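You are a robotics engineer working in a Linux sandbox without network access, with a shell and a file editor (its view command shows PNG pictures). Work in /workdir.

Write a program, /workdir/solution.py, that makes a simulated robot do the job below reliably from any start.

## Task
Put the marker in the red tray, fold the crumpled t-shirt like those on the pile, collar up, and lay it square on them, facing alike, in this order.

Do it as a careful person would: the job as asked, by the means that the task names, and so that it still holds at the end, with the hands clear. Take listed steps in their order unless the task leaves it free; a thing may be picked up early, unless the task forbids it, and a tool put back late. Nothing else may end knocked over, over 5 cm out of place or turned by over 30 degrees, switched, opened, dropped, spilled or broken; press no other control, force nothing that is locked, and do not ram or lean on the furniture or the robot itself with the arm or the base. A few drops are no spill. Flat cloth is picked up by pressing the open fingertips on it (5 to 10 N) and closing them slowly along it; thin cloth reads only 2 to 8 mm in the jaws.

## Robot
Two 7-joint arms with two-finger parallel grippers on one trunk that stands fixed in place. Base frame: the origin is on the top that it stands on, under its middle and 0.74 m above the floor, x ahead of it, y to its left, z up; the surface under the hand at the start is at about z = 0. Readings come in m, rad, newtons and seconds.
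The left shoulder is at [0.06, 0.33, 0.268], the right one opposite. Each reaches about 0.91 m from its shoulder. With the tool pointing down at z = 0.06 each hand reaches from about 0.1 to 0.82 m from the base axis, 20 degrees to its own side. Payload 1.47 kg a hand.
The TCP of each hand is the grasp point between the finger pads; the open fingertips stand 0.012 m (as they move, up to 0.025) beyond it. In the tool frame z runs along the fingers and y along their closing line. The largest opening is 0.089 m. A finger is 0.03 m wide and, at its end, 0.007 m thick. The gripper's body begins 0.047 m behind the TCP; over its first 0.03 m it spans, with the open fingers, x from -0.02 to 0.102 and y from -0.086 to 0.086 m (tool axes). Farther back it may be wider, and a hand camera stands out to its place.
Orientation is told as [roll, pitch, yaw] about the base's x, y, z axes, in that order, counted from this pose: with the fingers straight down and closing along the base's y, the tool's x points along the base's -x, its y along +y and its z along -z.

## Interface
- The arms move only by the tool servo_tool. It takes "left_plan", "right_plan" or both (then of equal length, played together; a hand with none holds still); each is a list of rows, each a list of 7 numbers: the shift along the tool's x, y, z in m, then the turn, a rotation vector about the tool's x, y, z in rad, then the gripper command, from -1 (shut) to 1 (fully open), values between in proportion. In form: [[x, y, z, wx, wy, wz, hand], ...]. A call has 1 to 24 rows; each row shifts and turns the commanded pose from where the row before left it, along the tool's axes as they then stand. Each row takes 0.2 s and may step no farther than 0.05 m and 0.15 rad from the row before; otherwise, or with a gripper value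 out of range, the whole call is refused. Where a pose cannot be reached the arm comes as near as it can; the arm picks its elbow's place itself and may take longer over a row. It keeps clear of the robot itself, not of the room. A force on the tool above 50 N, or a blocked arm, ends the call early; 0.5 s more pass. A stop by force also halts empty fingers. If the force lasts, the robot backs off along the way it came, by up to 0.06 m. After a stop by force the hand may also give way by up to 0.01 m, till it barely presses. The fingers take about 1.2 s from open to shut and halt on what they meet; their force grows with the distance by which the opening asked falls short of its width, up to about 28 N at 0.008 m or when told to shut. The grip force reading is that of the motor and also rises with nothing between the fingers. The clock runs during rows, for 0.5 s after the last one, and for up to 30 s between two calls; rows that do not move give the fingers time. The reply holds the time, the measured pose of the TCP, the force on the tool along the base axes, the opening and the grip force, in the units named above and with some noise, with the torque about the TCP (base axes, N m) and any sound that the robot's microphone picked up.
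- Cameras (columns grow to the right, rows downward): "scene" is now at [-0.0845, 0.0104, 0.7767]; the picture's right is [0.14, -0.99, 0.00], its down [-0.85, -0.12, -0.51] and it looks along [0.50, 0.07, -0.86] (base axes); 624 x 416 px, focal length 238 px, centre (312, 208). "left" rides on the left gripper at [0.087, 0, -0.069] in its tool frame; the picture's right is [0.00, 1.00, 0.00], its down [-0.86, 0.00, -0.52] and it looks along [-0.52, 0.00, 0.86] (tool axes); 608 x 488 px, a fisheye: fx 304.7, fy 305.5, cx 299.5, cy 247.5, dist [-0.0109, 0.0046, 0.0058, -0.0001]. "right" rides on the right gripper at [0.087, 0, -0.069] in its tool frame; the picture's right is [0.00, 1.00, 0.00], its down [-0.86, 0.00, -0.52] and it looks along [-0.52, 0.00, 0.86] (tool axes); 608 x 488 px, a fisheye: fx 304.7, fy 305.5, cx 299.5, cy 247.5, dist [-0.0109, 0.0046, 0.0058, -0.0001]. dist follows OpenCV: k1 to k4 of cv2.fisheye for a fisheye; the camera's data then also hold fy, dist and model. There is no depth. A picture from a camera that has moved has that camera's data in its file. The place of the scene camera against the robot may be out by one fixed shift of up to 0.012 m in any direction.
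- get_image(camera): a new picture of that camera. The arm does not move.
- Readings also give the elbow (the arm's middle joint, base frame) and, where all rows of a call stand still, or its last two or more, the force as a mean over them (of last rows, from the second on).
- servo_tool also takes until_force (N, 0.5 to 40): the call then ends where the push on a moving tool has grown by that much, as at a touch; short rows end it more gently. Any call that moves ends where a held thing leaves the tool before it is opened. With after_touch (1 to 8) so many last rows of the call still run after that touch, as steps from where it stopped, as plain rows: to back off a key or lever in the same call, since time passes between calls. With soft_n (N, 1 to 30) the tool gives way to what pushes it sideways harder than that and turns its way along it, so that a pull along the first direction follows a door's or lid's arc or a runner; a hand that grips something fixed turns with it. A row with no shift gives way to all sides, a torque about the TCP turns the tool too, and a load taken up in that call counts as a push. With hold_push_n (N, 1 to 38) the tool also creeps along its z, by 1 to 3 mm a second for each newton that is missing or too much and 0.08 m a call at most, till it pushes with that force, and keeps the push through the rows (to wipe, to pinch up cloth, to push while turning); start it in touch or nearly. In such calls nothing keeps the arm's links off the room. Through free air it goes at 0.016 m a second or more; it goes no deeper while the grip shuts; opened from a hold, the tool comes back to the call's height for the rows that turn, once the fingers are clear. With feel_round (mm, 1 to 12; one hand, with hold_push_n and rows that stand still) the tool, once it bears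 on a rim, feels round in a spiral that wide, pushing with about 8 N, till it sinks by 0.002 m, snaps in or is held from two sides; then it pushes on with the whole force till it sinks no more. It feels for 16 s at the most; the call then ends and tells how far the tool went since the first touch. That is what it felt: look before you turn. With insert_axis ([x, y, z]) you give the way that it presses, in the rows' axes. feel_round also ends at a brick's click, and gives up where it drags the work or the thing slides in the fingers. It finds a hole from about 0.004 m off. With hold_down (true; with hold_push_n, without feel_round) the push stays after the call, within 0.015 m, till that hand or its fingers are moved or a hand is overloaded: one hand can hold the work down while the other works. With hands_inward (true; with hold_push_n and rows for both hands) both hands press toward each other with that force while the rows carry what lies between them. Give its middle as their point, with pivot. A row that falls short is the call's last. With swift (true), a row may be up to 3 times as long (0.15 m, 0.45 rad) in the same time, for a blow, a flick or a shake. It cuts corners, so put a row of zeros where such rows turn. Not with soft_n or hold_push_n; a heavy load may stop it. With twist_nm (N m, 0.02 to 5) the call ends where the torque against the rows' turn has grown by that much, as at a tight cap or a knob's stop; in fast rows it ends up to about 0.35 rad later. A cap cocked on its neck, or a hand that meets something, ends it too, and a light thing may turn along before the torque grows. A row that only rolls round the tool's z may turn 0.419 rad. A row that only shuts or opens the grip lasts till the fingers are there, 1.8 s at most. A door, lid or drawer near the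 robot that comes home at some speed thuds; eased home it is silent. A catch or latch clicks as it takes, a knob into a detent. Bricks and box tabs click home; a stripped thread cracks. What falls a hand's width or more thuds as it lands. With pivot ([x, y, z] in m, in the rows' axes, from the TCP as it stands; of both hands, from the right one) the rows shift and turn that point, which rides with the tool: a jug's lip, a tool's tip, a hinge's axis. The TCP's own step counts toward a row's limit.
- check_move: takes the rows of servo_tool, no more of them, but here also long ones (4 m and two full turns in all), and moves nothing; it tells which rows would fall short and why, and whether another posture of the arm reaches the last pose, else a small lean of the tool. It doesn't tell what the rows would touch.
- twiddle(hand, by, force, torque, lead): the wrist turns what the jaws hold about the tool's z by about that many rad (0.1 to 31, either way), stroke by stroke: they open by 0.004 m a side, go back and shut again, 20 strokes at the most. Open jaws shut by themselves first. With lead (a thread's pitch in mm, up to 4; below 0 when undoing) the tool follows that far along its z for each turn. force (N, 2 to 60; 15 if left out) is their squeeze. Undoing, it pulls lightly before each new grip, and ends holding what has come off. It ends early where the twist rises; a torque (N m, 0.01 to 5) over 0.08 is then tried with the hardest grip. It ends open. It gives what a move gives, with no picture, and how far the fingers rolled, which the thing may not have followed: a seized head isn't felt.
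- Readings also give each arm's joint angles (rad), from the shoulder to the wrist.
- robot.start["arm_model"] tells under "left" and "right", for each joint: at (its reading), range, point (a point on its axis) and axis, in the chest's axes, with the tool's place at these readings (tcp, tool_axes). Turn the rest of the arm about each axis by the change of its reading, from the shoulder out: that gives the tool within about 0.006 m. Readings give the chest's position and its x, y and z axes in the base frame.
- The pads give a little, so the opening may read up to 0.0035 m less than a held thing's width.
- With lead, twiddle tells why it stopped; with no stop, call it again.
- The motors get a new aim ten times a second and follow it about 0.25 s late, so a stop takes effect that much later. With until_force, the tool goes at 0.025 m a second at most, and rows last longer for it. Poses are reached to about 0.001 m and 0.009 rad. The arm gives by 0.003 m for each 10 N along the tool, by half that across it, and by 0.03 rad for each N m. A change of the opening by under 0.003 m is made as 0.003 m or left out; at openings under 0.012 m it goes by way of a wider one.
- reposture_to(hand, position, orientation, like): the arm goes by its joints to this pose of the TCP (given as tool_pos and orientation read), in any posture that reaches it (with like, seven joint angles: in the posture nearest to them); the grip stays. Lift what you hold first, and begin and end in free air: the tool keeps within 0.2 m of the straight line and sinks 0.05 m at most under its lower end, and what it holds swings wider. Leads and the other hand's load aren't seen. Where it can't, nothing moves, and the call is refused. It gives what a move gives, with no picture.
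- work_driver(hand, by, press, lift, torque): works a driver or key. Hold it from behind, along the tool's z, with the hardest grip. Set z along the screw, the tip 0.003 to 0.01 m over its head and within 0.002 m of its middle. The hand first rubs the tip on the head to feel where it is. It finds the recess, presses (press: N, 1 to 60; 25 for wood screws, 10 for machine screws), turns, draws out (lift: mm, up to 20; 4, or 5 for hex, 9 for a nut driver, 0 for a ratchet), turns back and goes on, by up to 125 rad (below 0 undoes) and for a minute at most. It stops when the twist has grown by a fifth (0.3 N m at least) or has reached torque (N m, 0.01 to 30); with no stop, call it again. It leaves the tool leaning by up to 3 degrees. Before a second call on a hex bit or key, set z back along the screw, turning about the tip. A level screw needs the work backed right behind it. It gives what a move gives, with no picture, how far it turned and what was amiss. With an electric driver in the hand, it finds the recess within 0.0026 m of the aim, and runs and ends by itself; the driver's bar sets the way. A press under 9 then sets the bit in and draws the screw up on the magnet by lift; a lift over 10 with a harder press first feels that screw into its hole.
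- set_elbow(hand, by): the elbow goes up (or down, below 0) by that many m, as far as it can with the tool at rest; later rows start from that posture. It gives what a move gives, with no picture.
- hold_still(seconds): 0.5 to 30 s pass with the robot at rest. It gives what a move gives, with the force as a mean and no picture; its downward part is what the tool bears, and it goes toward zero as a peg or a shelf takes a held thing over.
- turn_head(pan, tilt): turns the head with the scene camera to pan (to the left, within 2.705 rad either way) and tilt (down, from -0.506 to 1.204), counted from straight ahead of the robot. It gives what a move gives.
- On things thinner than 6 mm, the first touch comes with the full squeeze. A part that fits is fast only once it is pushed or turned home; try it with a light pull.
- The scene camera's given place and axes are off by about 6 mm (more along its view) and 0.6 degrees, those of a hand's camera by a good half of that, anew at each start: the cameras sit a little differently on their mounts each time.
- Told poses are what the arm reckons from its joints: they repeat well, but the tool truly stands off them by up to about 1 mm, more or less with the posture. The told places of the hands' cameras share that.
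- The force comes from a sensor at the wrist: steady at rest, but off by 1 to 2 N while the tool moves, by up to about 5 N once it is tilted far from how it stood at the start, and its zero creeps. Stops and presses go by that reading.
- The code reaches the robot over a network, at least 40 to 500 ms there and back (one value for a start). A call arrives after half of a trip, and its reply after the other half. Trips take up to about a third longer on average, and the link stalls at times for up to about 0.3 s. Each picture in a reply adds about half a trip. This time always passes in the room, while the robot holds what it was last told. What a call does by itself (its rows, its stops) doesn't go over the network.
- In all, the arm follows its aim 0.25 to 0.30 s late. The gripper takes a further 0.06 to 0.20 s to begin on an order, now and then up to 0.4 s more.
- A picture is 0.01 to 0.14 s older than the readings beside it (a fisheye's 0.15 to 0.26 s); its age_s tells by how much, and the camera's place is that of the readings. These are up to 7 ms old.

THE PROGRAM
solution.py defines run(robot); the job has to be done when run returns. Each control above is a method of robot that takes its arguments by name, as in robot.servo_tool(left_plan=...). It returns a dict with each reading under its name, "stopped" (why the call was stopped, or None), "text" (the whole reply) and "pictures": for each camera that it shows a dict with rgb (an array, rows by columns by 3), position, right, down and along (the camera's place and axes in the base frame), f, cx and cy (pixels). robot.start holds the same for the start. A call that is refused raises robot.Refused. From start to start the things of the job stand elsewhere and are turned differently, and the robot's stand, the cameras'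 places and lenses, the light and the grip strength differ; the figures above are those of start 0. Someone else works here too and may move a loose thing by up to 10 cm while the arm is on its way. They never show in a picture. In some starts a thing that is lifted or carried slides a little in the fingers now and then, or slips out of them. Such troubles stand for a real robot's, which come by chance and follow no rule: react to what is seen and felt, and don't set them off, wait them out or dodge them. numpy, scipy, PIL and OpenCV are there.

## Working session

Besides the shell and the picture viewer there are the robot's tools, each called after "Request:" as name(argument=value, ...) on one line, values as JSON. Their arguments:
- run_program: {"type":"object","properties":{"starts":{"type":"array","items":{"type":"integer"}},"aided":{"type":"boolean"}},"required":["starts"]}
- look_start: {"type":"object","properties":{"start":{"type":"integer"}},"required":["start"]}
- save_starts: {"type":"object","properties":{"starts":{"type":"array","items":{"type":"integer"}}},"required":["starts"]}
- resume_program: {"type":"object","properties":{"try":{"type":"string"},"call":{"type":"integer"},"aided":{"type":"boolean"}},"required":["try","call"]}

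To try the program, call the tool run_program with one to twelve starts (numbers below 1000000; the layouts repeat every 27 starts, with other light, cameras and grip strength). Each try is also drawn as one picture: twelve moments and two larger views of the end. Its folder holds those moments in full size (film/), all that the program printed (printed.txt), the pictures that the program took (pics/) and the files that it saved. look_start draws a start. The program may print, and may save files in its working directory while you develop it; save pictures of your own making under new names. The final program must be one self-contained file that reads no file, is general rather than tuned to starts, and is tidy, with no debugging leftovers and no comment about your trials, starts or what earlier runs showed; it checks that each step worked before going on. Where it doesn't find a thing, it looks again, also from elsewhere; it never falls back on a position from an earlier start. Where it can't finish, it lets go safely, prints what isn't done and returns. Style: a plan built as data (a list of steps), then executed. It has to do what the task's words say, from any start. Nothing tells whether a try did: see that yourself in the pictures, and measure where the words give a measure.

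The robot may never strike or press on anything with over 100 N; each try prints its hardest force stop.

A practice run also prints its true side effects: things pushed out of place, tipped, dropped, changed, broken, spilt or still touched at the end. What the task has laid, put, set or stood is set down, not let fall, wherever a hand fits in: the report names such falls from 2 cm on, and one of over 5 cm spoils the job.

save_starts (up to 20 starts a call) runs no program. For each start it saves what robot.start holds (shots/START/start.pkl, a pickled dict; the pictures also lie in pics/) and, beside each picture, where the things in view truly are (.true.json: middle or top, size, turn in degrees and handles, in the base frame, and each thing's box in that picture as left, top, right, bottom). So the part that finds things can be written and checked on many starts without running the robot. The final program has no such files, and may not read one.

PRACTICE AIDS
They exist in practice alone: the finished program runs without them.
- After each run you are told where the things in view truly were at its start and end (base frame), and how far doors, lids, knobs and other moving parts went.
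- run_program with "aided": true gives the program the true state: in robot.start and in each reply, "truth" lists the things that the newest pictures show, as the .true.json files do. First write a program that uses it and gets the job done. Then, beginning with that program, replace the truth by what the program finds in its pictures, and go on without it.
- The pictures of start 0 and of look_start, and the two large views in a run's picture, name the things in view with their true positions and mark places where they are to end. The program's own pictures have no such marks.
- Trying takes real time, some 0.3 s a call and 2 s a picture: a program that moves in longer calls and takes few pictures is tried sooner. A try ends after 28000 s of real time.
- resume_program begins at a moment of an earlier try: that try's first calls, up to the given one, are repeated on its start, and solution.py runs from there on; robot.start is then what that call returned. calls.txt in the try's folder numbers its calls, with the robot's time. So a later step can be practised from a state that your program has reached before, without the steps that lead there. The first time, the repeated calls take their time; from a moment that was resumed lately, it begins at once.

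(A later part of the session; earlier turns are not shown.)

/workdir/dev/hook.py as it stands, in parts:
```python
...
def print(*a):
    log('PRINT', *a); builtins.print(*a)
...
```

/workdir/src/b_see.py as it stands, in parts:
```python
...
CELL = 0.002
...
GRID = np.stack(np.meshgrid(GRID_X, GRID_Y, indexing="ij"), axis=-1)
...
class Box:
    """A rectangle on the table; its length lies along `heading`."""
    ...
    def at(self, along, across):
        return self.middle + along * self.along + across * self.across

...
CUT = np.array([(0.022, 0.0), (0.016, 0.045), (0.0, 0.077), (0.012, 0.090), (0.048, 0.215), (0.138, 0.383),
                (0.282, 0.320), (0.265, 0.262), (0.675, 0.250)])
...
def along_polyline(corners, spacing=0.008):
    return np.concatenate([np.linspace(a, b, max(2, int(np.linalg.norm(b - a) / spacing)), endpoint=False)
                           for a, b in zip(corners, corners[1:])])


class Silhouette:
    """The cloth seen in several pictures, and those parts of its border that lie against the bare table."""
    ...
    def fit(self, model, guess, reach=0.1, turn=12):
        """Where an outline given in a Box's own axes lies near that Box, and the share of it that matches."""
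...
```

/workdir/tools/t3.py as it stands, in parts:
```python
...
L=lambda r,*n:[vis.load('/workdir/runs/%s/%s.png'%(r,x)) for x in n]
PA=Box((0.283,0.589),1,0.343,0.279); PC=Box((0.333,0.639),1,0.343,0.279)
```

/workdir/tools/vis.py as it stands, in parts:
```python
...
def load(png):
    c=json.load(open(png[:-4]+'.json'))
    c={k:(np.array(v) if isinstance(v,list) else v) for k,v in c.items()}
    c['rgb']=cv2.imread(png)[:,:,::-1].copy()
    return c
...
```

View /workdir/v/m1.png

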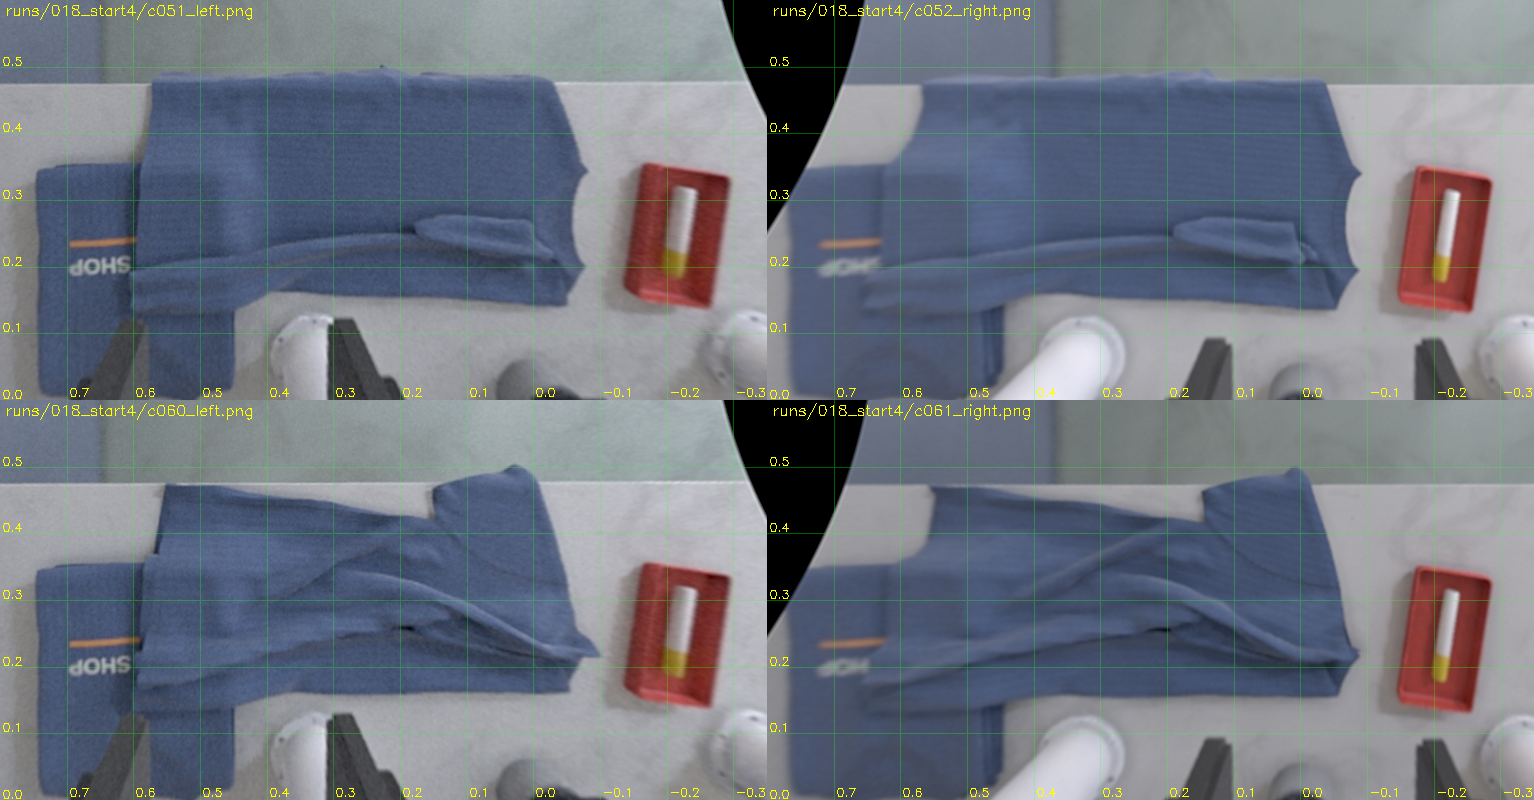

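```bash
cd /workdir && grep TRUTH runs/018_start14/log.txt | tail -8 | cut -c1-260; cat tools/t3.py tools/vis.py tools/mock.py tools/canned.py; python3 -c "
import json
for t in json.load(open('shots/14/pics/000_scene.true.json')) if False else []: pass
import glob
f=glob.glob('shots/14/**/*scene*.true.json',recursive=True)[0]
d=json.load(open(f))
for t in (d if isinstance(d,list) else d.get('things',d)): print(t)
"
```

```text
      TRUTH {'top_z': 0.216, 'own_corners': [[0.485, 0.074, 0.012], [0.369, 0.33, 0.002], [0.268, 0.316, 0.001], [0.167, -0.083, 0.132]], 'neck': [0.176, 0.053, 0.002]}
      TRUTH {'top_z': 0.416, 'own_corners': [[0.695, 0.515, 0.398], [0.695, 0.515, -0.042], [0.675, 0.023, -0.19], [0.716, -0.059, 0.334]], 'neck': [0.704, -0.104, 0.14]}
      TRUTH {'top_z': 0.181, 'own_corners': [[0.204, 0.529, 0.125], [0.569, 0.49, 0.014], [0.584, -0.042, -0.067], [0.174, -0.047, 0.099]], 'neck': [0.28, -0.135, 0.002]}
      TRUTH {'top_z': 0.065, 'own_corners': [[0.228, 0.53, 0.045], [0.569, 0.49, 0.013], [0.584, -0.042, -0.066], [0.261, -0.04, 0.004]], 'neck': [0.281, -0.137, 0.002]}
      TRUTH {'top_z': 0.066, 'own_corners': [[0.242, 0.523, 0.046], [0.569, 0.491, 0.013], [0.584, -0.042, -0.066], [0.261, -0.039, 0.005]], 'neck': [0.281, -0.137, 0.002]}
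      TRUTH {'top_z': 0.066, 'own_corners': [[0.242, 0.523, 0.046], [0.569, 0.491, 0.013], [0.584, -0.042, -0.066], [0.261, -0.039, 0.005]], 'neck': [0.281, -0.137, 0.002]}
      TRUTH {'top_z': 0.065, 'own_corners': [[0.251, 0.517, 0.046], [0.445, 0.501, 0.06], [0.462, -0.042, 0.017], [0.277, -0.04, 0.005]], 'neck': [0.297, -0.138, 0.002]}
      TRUTH {'top_z': 0.065, 'own_corners': [[0.251, 0.517, 0.046], [0.445, 0.501, 0.06], [0.462, -0.042, 0.017], [0.277, -0.04, 0.005]], 'neck': [0.297, -0.138, 0.002]}
import sys,time,glob; sys.path.insert(0,'/workdir/tools')
import vis
exec(''.join(open(f).read() for f in sorted(glob.glob('/workdir/src/*.py'))))
np.set_printoptions(precision=3,suppress=True,linewidth=200)
L=lambda r,*n:[vis.load('/workdir/runs/%s/%s.png'%(r,x)) for x in n]
PA=Box((0.283,0.589),1,0.343,0.279); PC=Box((0.333,0.639),1,0.343,0.279)
import json,cv2,numpy as np,sys,os
sys.path.insert(0,os.path.dirname(__file__))
from mont import mont
def load(png):
    c=json.load(open(png[:-4]+'.json'))
    c={k:(np.array(v) if isinstance(v,list) else v) for k,v in c.items()}
    c['rgb']=cv2.imread(png)[:,:,::-1].copy()
    return c
def project(c,P):
    d=np.asarray(P,float)-c['position']
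    x,y,z=d@c['right'],d@c['down'],d@c['along']
    if c.get('model')=='fisheye':
        r=np.hypot(x,y)+1e-12; t=np.arctan2(r,z); k=c['dist']
        td=t*(1+k[0]*t**2+k[1]*t**4+k[2]*t**6+k[3]*t**8)
        return np.stack([c['cx']+c['f']*td*x/r,c['cy']+c['fy']*td*y/r],-1)
    z=np.maximum(z,1e-6)
    return np.stack([c['cx']+c['f']*x/z,c['cy']+c['f']*y/z],-1)
X0,X1,Y0,Y1=-0.1,0.7,-0.45,0.85
def ortho(c,z=0.0,res=0.00125,grid=True,box=None):
    x0,x1,y0,y1=box or (X0,X1,Y0,Y1)
    xs=np.arange(x1,x0,-res); ys=np.arange(y1,y0,-res)
    P=np.stack(list(np.meshgrid(xs,ys,indexing='ij'))+[np.full((len(xs),len(ys)),z)],-1)
    uv=project(c,P).astype(np.float32)
    im=cv2.remap(c['rgb'][:,:,::-1],uv[...,0],uv[...,1],cv2.INTER_CUBIC)
    im=np.ascontiguousarray(im)
    if grid:
        o=im.copy()
        for x in np.arange(np.ceil(x0*10)/10,x1,0.1):
            r=int(round((x1-x)/res)); cv2.line(o,(0,r),(im.shape[1],r),(0,255,0),1); cv2.putText(im,'%.1f'%x,(2,r-2),0,0.4,(0,255,255),1);cv2.putText(o,'%.1f'%x,(2,r-2),0,0.4,(0,255,255),1)
        for y in np.arange(np.ceil(y0*10)/10,y1,0.1):
            r=int(round((y1-y)/res)); cv2.line(o,(r,0),(r,im.shape[0]),(0,255,0),1); cv2.putText(im,'%.1f'%y,(r+2,im.shape[0]-4),0,0.4,(0,255,255),1);cv2.putText(o,'%.1f'%y,(r+2,im.shape[0]-4),0,0.4,(0,255,255),1)
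        im=cv2.addWeighted(im,0.75,o,0.25,0)
    return im
if __name__=='__main__':
    out,cols,z=sys.argv[1],int(sys.argv[2]),float(sys.argv[3])
    fs=sys.argv[4:]
    mont([ortho(load(f),z,res=0.00125*(1 if len(fs)<3 else 1.4 if cols<3 else 2.1)) for f in fs],out,cols,1,labels=[f[-32:] for f in fs])
import sys,os,pickle,inspect; sys.path.insert(0,'/workdir/tools'); sys.path.insert(0,'/workdir/dev')
import numpy as np, vis
from lib import Arm,MODEL,from_rpy,rpy,Rot
R5='/workdir/runs/005_start14/pics/'; R8='/workdir/runs/008_start14/pics/'
CANNED={'survey':{'left':R5+'005_left','right':R5+'004_right'},'pick_marker':{'left':R5+'005_left'},'put_marker':{'left':R5+'005_left','right':R5+'004_right'},
 'take_sleeve':{'right':R5+'004_right'},'take_hem':{'left':R5+'015_left'},None:{'left':R8+'049_left','right':R8+'050_right','scene':R8+'048_scene'}}
if os.path.exists('/workdir/tools/canned.py'): exec(open('/workdir/tools/canned.py').read())
def seg(a,b,c,d):
    t=np.linspace(0,1,9)[:,None]; P=a+t*(b-a); Q=c+t*(d-c)
    return np.linalg.norm(P[:,None]-Q[None],axis=2).min()
class Mock:
    class Refused(Exception): pass
    def __init__(s,state=None):
        s.start=pickle.load(open('/workdir/shots/14/start.pkl','rb')); s.t=0
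        s.arm={h:Arm(MODEL[h]) for h in MODEL}; s.p={h:np.array(s.start[h+'_tool_pos']) for h in MODEL}
        s.R={h:from_rpy(s.start[h+'_orientation']) for h in MODEL}; s.q={h:np.array(s.start[h+'_joint angles']) for h in MODEL}; s.w={h:0.089 for h in MODEL}
        if state:
            for h in MODEL:
                s.p[h],s.R[h]=G['tool_pose'](np.array(state[h][1])); s.w[h]=max(state[h][1][6],0.003); s.q[h]=s.arm[h].ik(s.p[h],s.R[h],[0,-0.4,0,1.9,0,1.5,0],300)[0]
            s.start=s.reply()
    def step(s): return [f.function for f in inspect.stack() if f.filename=='sol' and f.function not in('call','run')]
    def reply(s,stopped=None):
        r={'clock':s.t,'stopped':stopped}
        for h in MODEL: r.update({h+'_tool_pos':s.p[h].round(4).tolist(),h+'_orientation':rpy(s.R[h]).tolist(),h+'_gripper_width':s.w[h],h+'_contact_force':[0,0,0],h+'_joint angles':s.q[h].tolist(),h+'_finger_force':0})
        return r
    def reposture_to(s,hand,position,orientation,like):
        s.p[hand]=np.array(position); s.R[hand]=from_rpy(orientation); s.q[hand],e=s.arm[hand].ik(s.p[hand],s.R[hand],like,300); s.t+=4
        return s.reply()
    def links(s,h):
        c,C,P,A=s.arm[h].fk(s.q[h]); b=P[0]*[1,1,0]
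        return [(b,P[0],0.06),(P[0],P[3],0.06),(P[3],P[4],0.05),(P[4],P[6],0.05),(P[6],c-0.06*C[:,2],0.045),(c-0.07*C[:,2],c-0.07*C[:,2]+0.08*C[:,0],0.025),(c-0.06*C[:,2],c+0.02*C[:,2],0.02)]
    def servo_tool(s,until_force=None,**k):
        plans={h:k[h+'_plan'] for h in MODEL if h+'_plan' in k}; n=len(next(iter(plans.values()))); assert 1<=n<=24
        worst={}; gap=(1,); names=s.step()
        for i in range(n):
            for h,rows in plans.items():
                r=rows[i]; assert np.linalg.norm(r[:3])<=0.05 and np.linalg.norm(r[3:6])<=0.15,r
                s.p[h]=s.p[h]+s.R[h]@r[:3]; s.R[h]=s.R[h]@Rot.from_rotvec(r[3:6]).as_matrix()
                s.w[h]=max((r[6]+1)*0.0445,0.02 if any('marker' in x for x in names) else 0.003)
                s.q[h],e=s.arm[h].ik(s.p[h],s.R[h],s.q[h])
                if e>0.002: worst[h]=(round(e,3),s.p[h].round(2),s.q[h].round(2))
            for h in MODEL:
                ex=s.arm[h].fk(s.q[h])[2][2][0]
                if ex<-0.085: worst[h+' elbow']=min(worst.get(h+' elbow',0),round(float(ex),3))
            L,R=s.links('left'),s.links('right')
            gap=min([gap]+[(round(seg(a,b,c,d)-r1-r2,3),i1,i2) for i1,(a,b,r1) in enumerate(L) for i2,(c,d,r2) in enumerate(R)])
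        s.t+=0.2*n+0.6
        if worst or gap[0]<0.05: print('MOCK',names[-1],worst,gap)
        if until_force:
            for h in plans:
                if s.p[h][2]<0.028: s.p[h][2]=0.028; s.t+=1.2; return s.reply('touch')
        return s.reply()
    def set_elbow(s,hand,by):
        import math
        d=s.p[hand][:2]-[0.06,0.33 if hand=='left' else -0.33]; q=s.q[hand].copy(); q[0]=math.atan2(d[1],d[0])*(-1 if hand=='left' else 1); q[2]=q[4]=0
        s.q[hand]=s.arm[hand].ik(s.p[hand],s.R[hand],q,200)[0]; return s.reply()
    def turn_head(s,**k): return s.reply()
    def hold_still(s,seconds): s.t+=seconds; return s.reply()
    def get_image(s,camera):
        f=None
        for name in s.step():
            f=f or CANNED.get(name,{}).get(camera)
        if isinstance(f,list): f=f.pop(0) if len(f)>1 else f[0]
        return {'pictures':{camera:vis.load((f or CANNED[None][camera])+'.png')}}
G={}; exec(compile(open('/workdir/solution.py').read(),'sol','exec'),G)
os.makedirs('/tmp/mock',exist_ok=True); os.chdir('/tmp/mock'); os.system('rm -f /tmp/mock/*')
G['STEPS']=[x for x in G['STEPS'] if x.__name__ not in ['check_marker']+sys.argv[1:]]

m=Mock(G['STATE'] and G['STATE'][1]); G['run'](m); print('time',m.t)
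RA='/workdir/runs/017_start14/'; R16='/workdir/runs/017_start%s/'%os.environ.get('S','14')
def both(a,b,R=RA): return {'left':R+'c%03d_left'%a,'right':R+'c%03d_right'%b}
n=51 if os.environ.get('S')=='4' else 52
CANNED.update({'survey':both(3,4,R16),'pick_marker':{'left':[R16+'c005_left',R16+'c007_left']},'put_marker':both(18,13,R16),'take_heap':both(21,20,R16),'take_hem':both(33,0,R16),
 'fold_near_side':both(0,46,R16),'look_at_far_side':both(n,n+1,R16),'haul_in':both(61,62,R16),'lift_shoulders':both(61,62),'fold_in_half':both(69,70),'measure_packet':both(74,75)})
{'name': 'marker', 'centre': [0.521, 0.473, 0.01], 'size': [0.13, 0.021, 0.019], 'yaw': 78.0, 'tilt': 0, 'foot_top_z': [0.0, 0.019], 'box': [148, 148, 189, 163]}
{'name': 'red tray', 'top': [0.343, -0.26, 0.004], 'size': [0.104, 0.194], 'yaw': 91.0}
{'name': 'blue work t-shirt', 'centre': [0.352, 0.154, 0.02], 'corners': [[0.448, -0.09, 0.011], [0.357, 0.422, 0.023], [0.322, 0.405, 0.025], [0.303, -0.067, 0.007]], 'top_z': 0.055, 'own_corners': [[0.428, -0.099, 0.01], [0.367, 0.095, 0.001], [0.333, 0.195, 0.02], [0.362, -0.111, 0.006]], 'lies_open': 0.25, 'neck': [0.324, 0.108, 0.002], 'box': [167, 181, 362, 258]}
{'name': 'red tray', 'centre': [0.343, -0.26, 0.013], 'size': [0.11, 0.2, 0.025], 'yaw': 91.0, 'tilt': 0, 'foot_top_z': [0.0, 0.025], 'box': [389, 185, 440, 253]}
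{'name': 'folded blue t-shirt', 'centre': [0.277, 0.589, 0.029], 'size': [0.286, 0.372, 0.02], 'yaw': 91.0, 'tilt': 0, 'foot_top_z': [0.02, 0.039], 'box': [26, 166, 164, 282]}
{'name': 'folded blue t-shirt', 'centre': [0.271, 0.583, 0.01], 'size': [0.286, 0.372, 0.02], 'yaw': 89.0, 'tilt': 0, 'foot_top_z': [0.0, 0.02], 'box': [67, 176, 170, 287]}
```

```bash
cd /workdir && ls runs/018_start14/film runs/017_start14/film; ls runs/017_start14/c0[6-9]*.png
```

```text
runs/017_start14/film:
00_0s.png
01_21s.png
02_33s.png
03_49s.png
04_61s.png
05_74s.png
06_82s.png
07_94s.png
08_118s.png
09_138s.png
10_154s.png
11_171s.png

runs/018_start14/film:
00_0s.png
01_11s.png
02_22s.png
03_38s.png
04_50s.png
05_54s.png
06_62s.png
07_75s.png
08_83s.png
09_103s.png
10_121s.png
11_133s.png
runs/017_start14/c061_left.png
runs/017_start14/c062_right.png
runs/017_start14/c068_scene.png
runs/017_start14/c069_left.png
runs/017_start14/c070_right.png
runs/017_start14/c074_left.png
runs/017_start14/c075_right.png
runs/017_start14/c081_right.png
runs/017_start14/c083_right.png
runs/017_start14/c085_right.png
runs/017_start14/c088_left.png
```

View /workdir/runs/018_start14/film/10_121s.png

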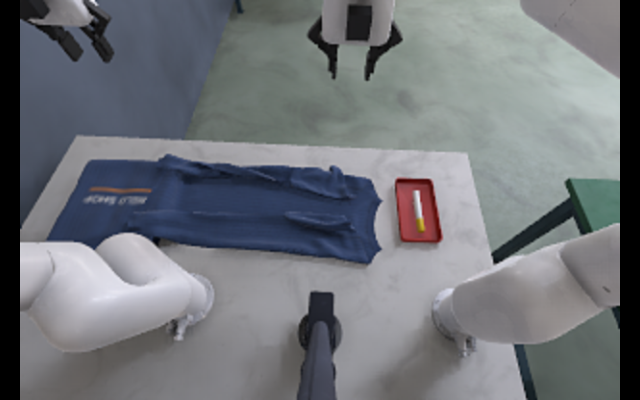

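```bash
cd /workdir && cat > /tmp/f.py <<'E'
exec(open('/workdir/tools/t3.py').read())
out=[]
for r,names,edge,pile,g in (('018_start14',('c052_left','c053_right'),0.573,PA,Box((0.283,-0.157),88)),('018_start4',('c051_left','c052_right'),0.477,Box((0.183,0.589),1,0.343,0.279),Box((0.263,-0.085),89))):
    s=Silhouette(L(r,*names),edge,pile)
    for nm,model in (('half',CUT*[1,-1]),('neck',np.vstack([[(0.022,0.125)],CUT[3:0:-1],(CUT*[1,-1])[:5]])),('both',np.vstack([CUT[3:0:-1],CUT*[1,-1]]))):
        b,m=s.fit(along_polyline(model),g,0.04,6); print(r,nm,b.middle,round(b.heading,1),m)
    im=np.dstack([s.cloth*200,s.known*60,s.known*60]).astype(np.uint8); im=cv2.resize(im,None,fx=2,fy=2,interpolation=0)
    for p in along_polyline(np.vstack([CUT[::-1],CUT*[1,-1]])):
        q=(b.at(*p)-GRID[0,0])/CELL*2; cv2.circle(im,(int(q[1]),int(q[0])),1,(0,255,255),-1)
    out.append(im[::-1,::-1][150:700,200:1200])
cv2.imwrite('/workdir/v/a.png',np.vstack(out))
E
python3 /tmp/f.py
```

```text
018_start14 half [ 0.264 -0.148] 84.0 0.9701492537313433
018_start14 neck [ 0.282 -0.157] 88.2 1.0
018_start14 both [ 0.268 -0.15 ] 84.5 0.948051948051948
018_start4 half [ 0.266 -0.089] 91.3 1.0
018_start4 neck [ 0.268 -0.085] 90.1 1.0
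018_start4 both [ 0.267 -0.086] 90.6 1.0
```

View /workdir/v/a.png

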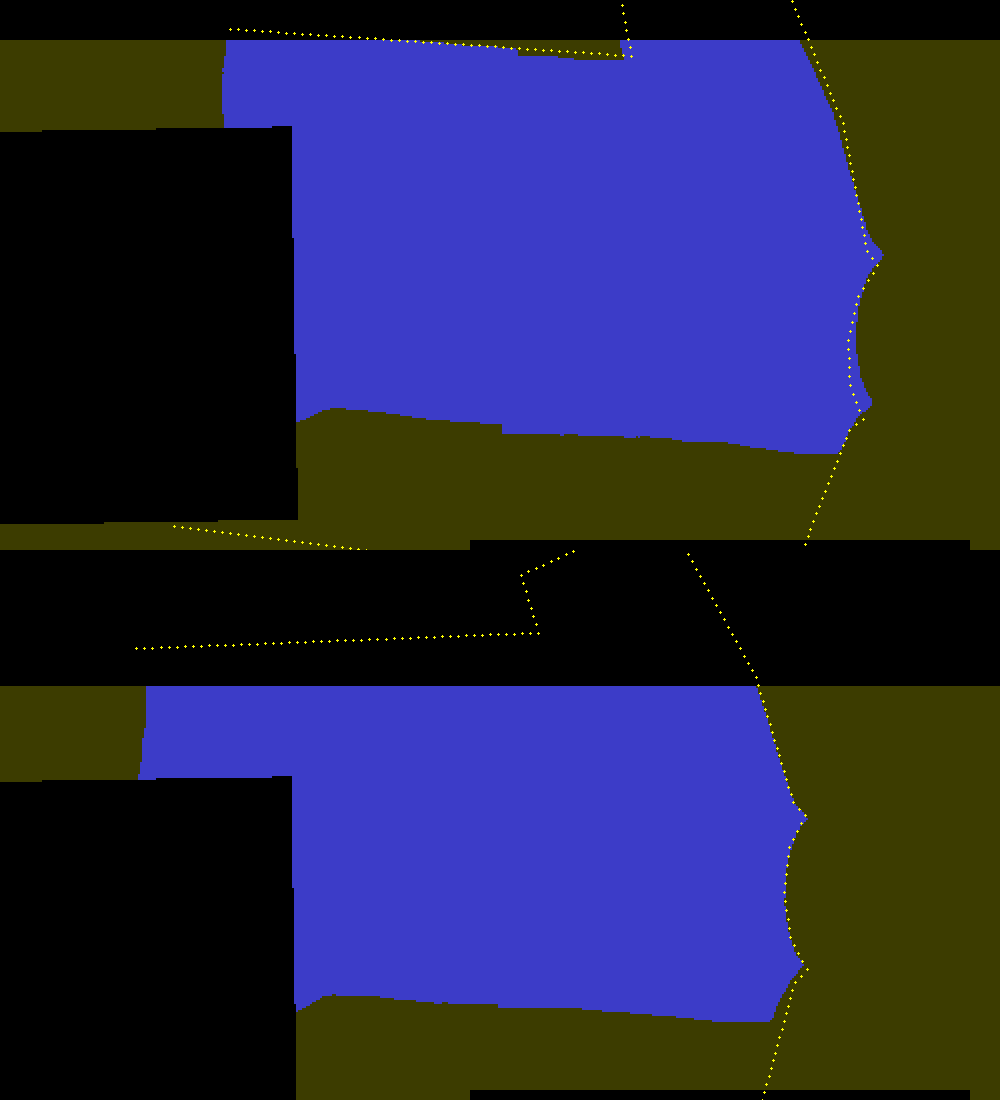

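```bash
cd /workdir && grep -E "TRUTH|pic" runs/018_start4/log.txt | tail -14 | cut -c1-200; sed -n 1,200p runs/018_start14/log.txt | grep -A3 -E "^\[(38|39|40|41|43|44)\]" | grep -v TRUTH | cut -c1-170
```

```text
[42] pic c042_scene 0.1
      TRUTH {'top_z': 0.412, 'own_corners': [[0.598, 0.571, 0.4], [0.588, 0.584, -0.046], [0.578, 0.101, -0.201], [0.617, 0.003, 0.329]], 'neck': [0.613, -0.048, 0.127]}
[46] pic c046_right 0.221
      TRUTH {'top_z': 0.177, 'own_corners': [[0.204, 0.588, 0.134], [0.48, 0.568, -0.057], [0.481, 0.046, -0.148], [0.163, 0.019, 0.095]], 'neck': [0.266, -0.067, 0.002]}
[48] pic c048_right 0.209
      TRUTH {'top_z': 0.066, 'own_corners': [[0.195, 0.587, 0.053], [0.478, 0.57, -0.057], [0.48, 0.045, -0.148], [0.235, 0.022, 0.005]], 'neck': [0.267, -0.068, 0.002]}
[51] pic c051_left 0.229
      TRUTH {'top_z': 0.061, 'own_corners': [[0.203, 0.585, 0.049], [0.478, 0.57, -0.057], [0.48, 0.044, -0.148], [0.236, 0.023, 0.005]], 'neck': [0.267, -0.068, 0.002]}
[52] pic c052_right 0.218
      TRUTH {'top_z': 0.061, 'own_corners': [[0.203, 0.585, 0.049], [0.478, 0.57, -0.057], [0.48, 0.044, -0.148], [0.236, 0.023, 0.005]], 'neck': [0.267, -0.068, 0.002]}
[60] pic c060_left 0.238
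      TRUTH {'top_z': 0.076, 'own_corners': [[0.219, 0.584, 0.048], [0.445, 0.55, 0.005], [0.482, -0.01, -0.003], [0.251, 0.026, 0.005]], 'neck': [0.286, -0.063, 0.002]}
[61] pic c061_right 0.227
      TRUTH {'top_z': 0.076, 'own_corners': [[0.219, 0.584, 0.048], [0.445, 0.55, 0.005], [0.482, -0.01, -0.003], [0.251, 0.026, 0.005]], 'neck': [0.286, -0.063, 0.002]}
[38] servo_tool rows=16 t=72.1 real=422 
      l [0.5146, 0.3978, 0.5536] [12.0, 2.0, -90.0] F [0.1, -0.1, -0.2] w 0.0043 q [0.26, 0.03, -0.43, 1.09, 0.02, 1.82, 1.41] E 0.121
      r [0.5135, -0.1555, 0.5535] [14.0, 6.0, -90.0] F [-0.6, 0.4, -0.2] w 0.0036 q [0.22, 0.06, 0.16, 1.07, -0.01, 1.74, -1.19] E 0.1272
[39] servo_tool rows=9 t=75.5 real=470 
      l [0.6849, 0.4917, 0.4233] [19.0, 5.0, -89.0] F [0.4, -1.1, 0.0] w 0.0043 q [0.08, 0.43, -0.51, 1.07, 0.25, 1.36, 1.2] E 0.2251
      r [0.6832, -0.0725, 0.423] [23.0, 9.0, -88.0] F [-0.5, 0.5, 0.0] w 0.0036 q [0.28, 0.43, 0.17, 1.07, -0.09, 1.23, -1.13] E 0.219
PRINT tension 0.8
[40] set_elbow rows=0 t=76.4 real=487 
      l [0.6848, 0.4915, 0.423] [19.0, 5.0, -89.0] F [0.0, -0.6, -0.6] w 0.0043 q [0.08, 0.43, -0.51, 1.07, 0.25, 1.36, 1.2] E 0.2239
[41] set_elbow rows=0 t=77.3 real=501 
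      r [0.6833, -0.0723, 0.4228] [23.0, 9.0, -88.0] F [-0.6, 0.6, -0.1] w 0.0036 q [0.28, 0.43, 0.17, 1.07, -0.09, 1.23, -1.13] E 0.219
[42] pic c042_scene 0.047
[43] servo_tool rows=16 t=81.3 real=550 
      l [0.3793, 0.5126, 0.0993] [0.0, 0.0, -90.0] F [0.4, -1.6, -0.1] w 0.0043 q [0.08, -0.15, -0.61, 2.59, -0.13, 0.68, 1.15] E 0.0619
      r [0.3004, -0.0485, 0.0794] [0.0, 0.0, -90.0] F [0.8, 1.5, -0.1] w 0.0036 q [0.48, -0.06, 0.39, 2.6, 0.04, 0.6, -0.74] E 0.077
[44] servo_tool rows=5 t=82.9 real=568 
      l [0.2242, 0.5194, 0.1925] [-14.0, -15.0, -88.0] F [-0.7, -1.1, 0.6] w 0.0041 q [-0.1, -0.55, -0.68, 2.51, -0.26, 1.44, 1.01] E -0.0599
      r [0.1564, -0.0455, 0.2289] [-4.0, -10.0, -90.0] F [1.1, 1.5, -0.4] w 0.0036 q [0.67, -0.48, 0.5, 2.41, 0.2, 1.36, -0.54] E -0.0301
[45] servo_tool rows=1 t=83.9 real=578 
```

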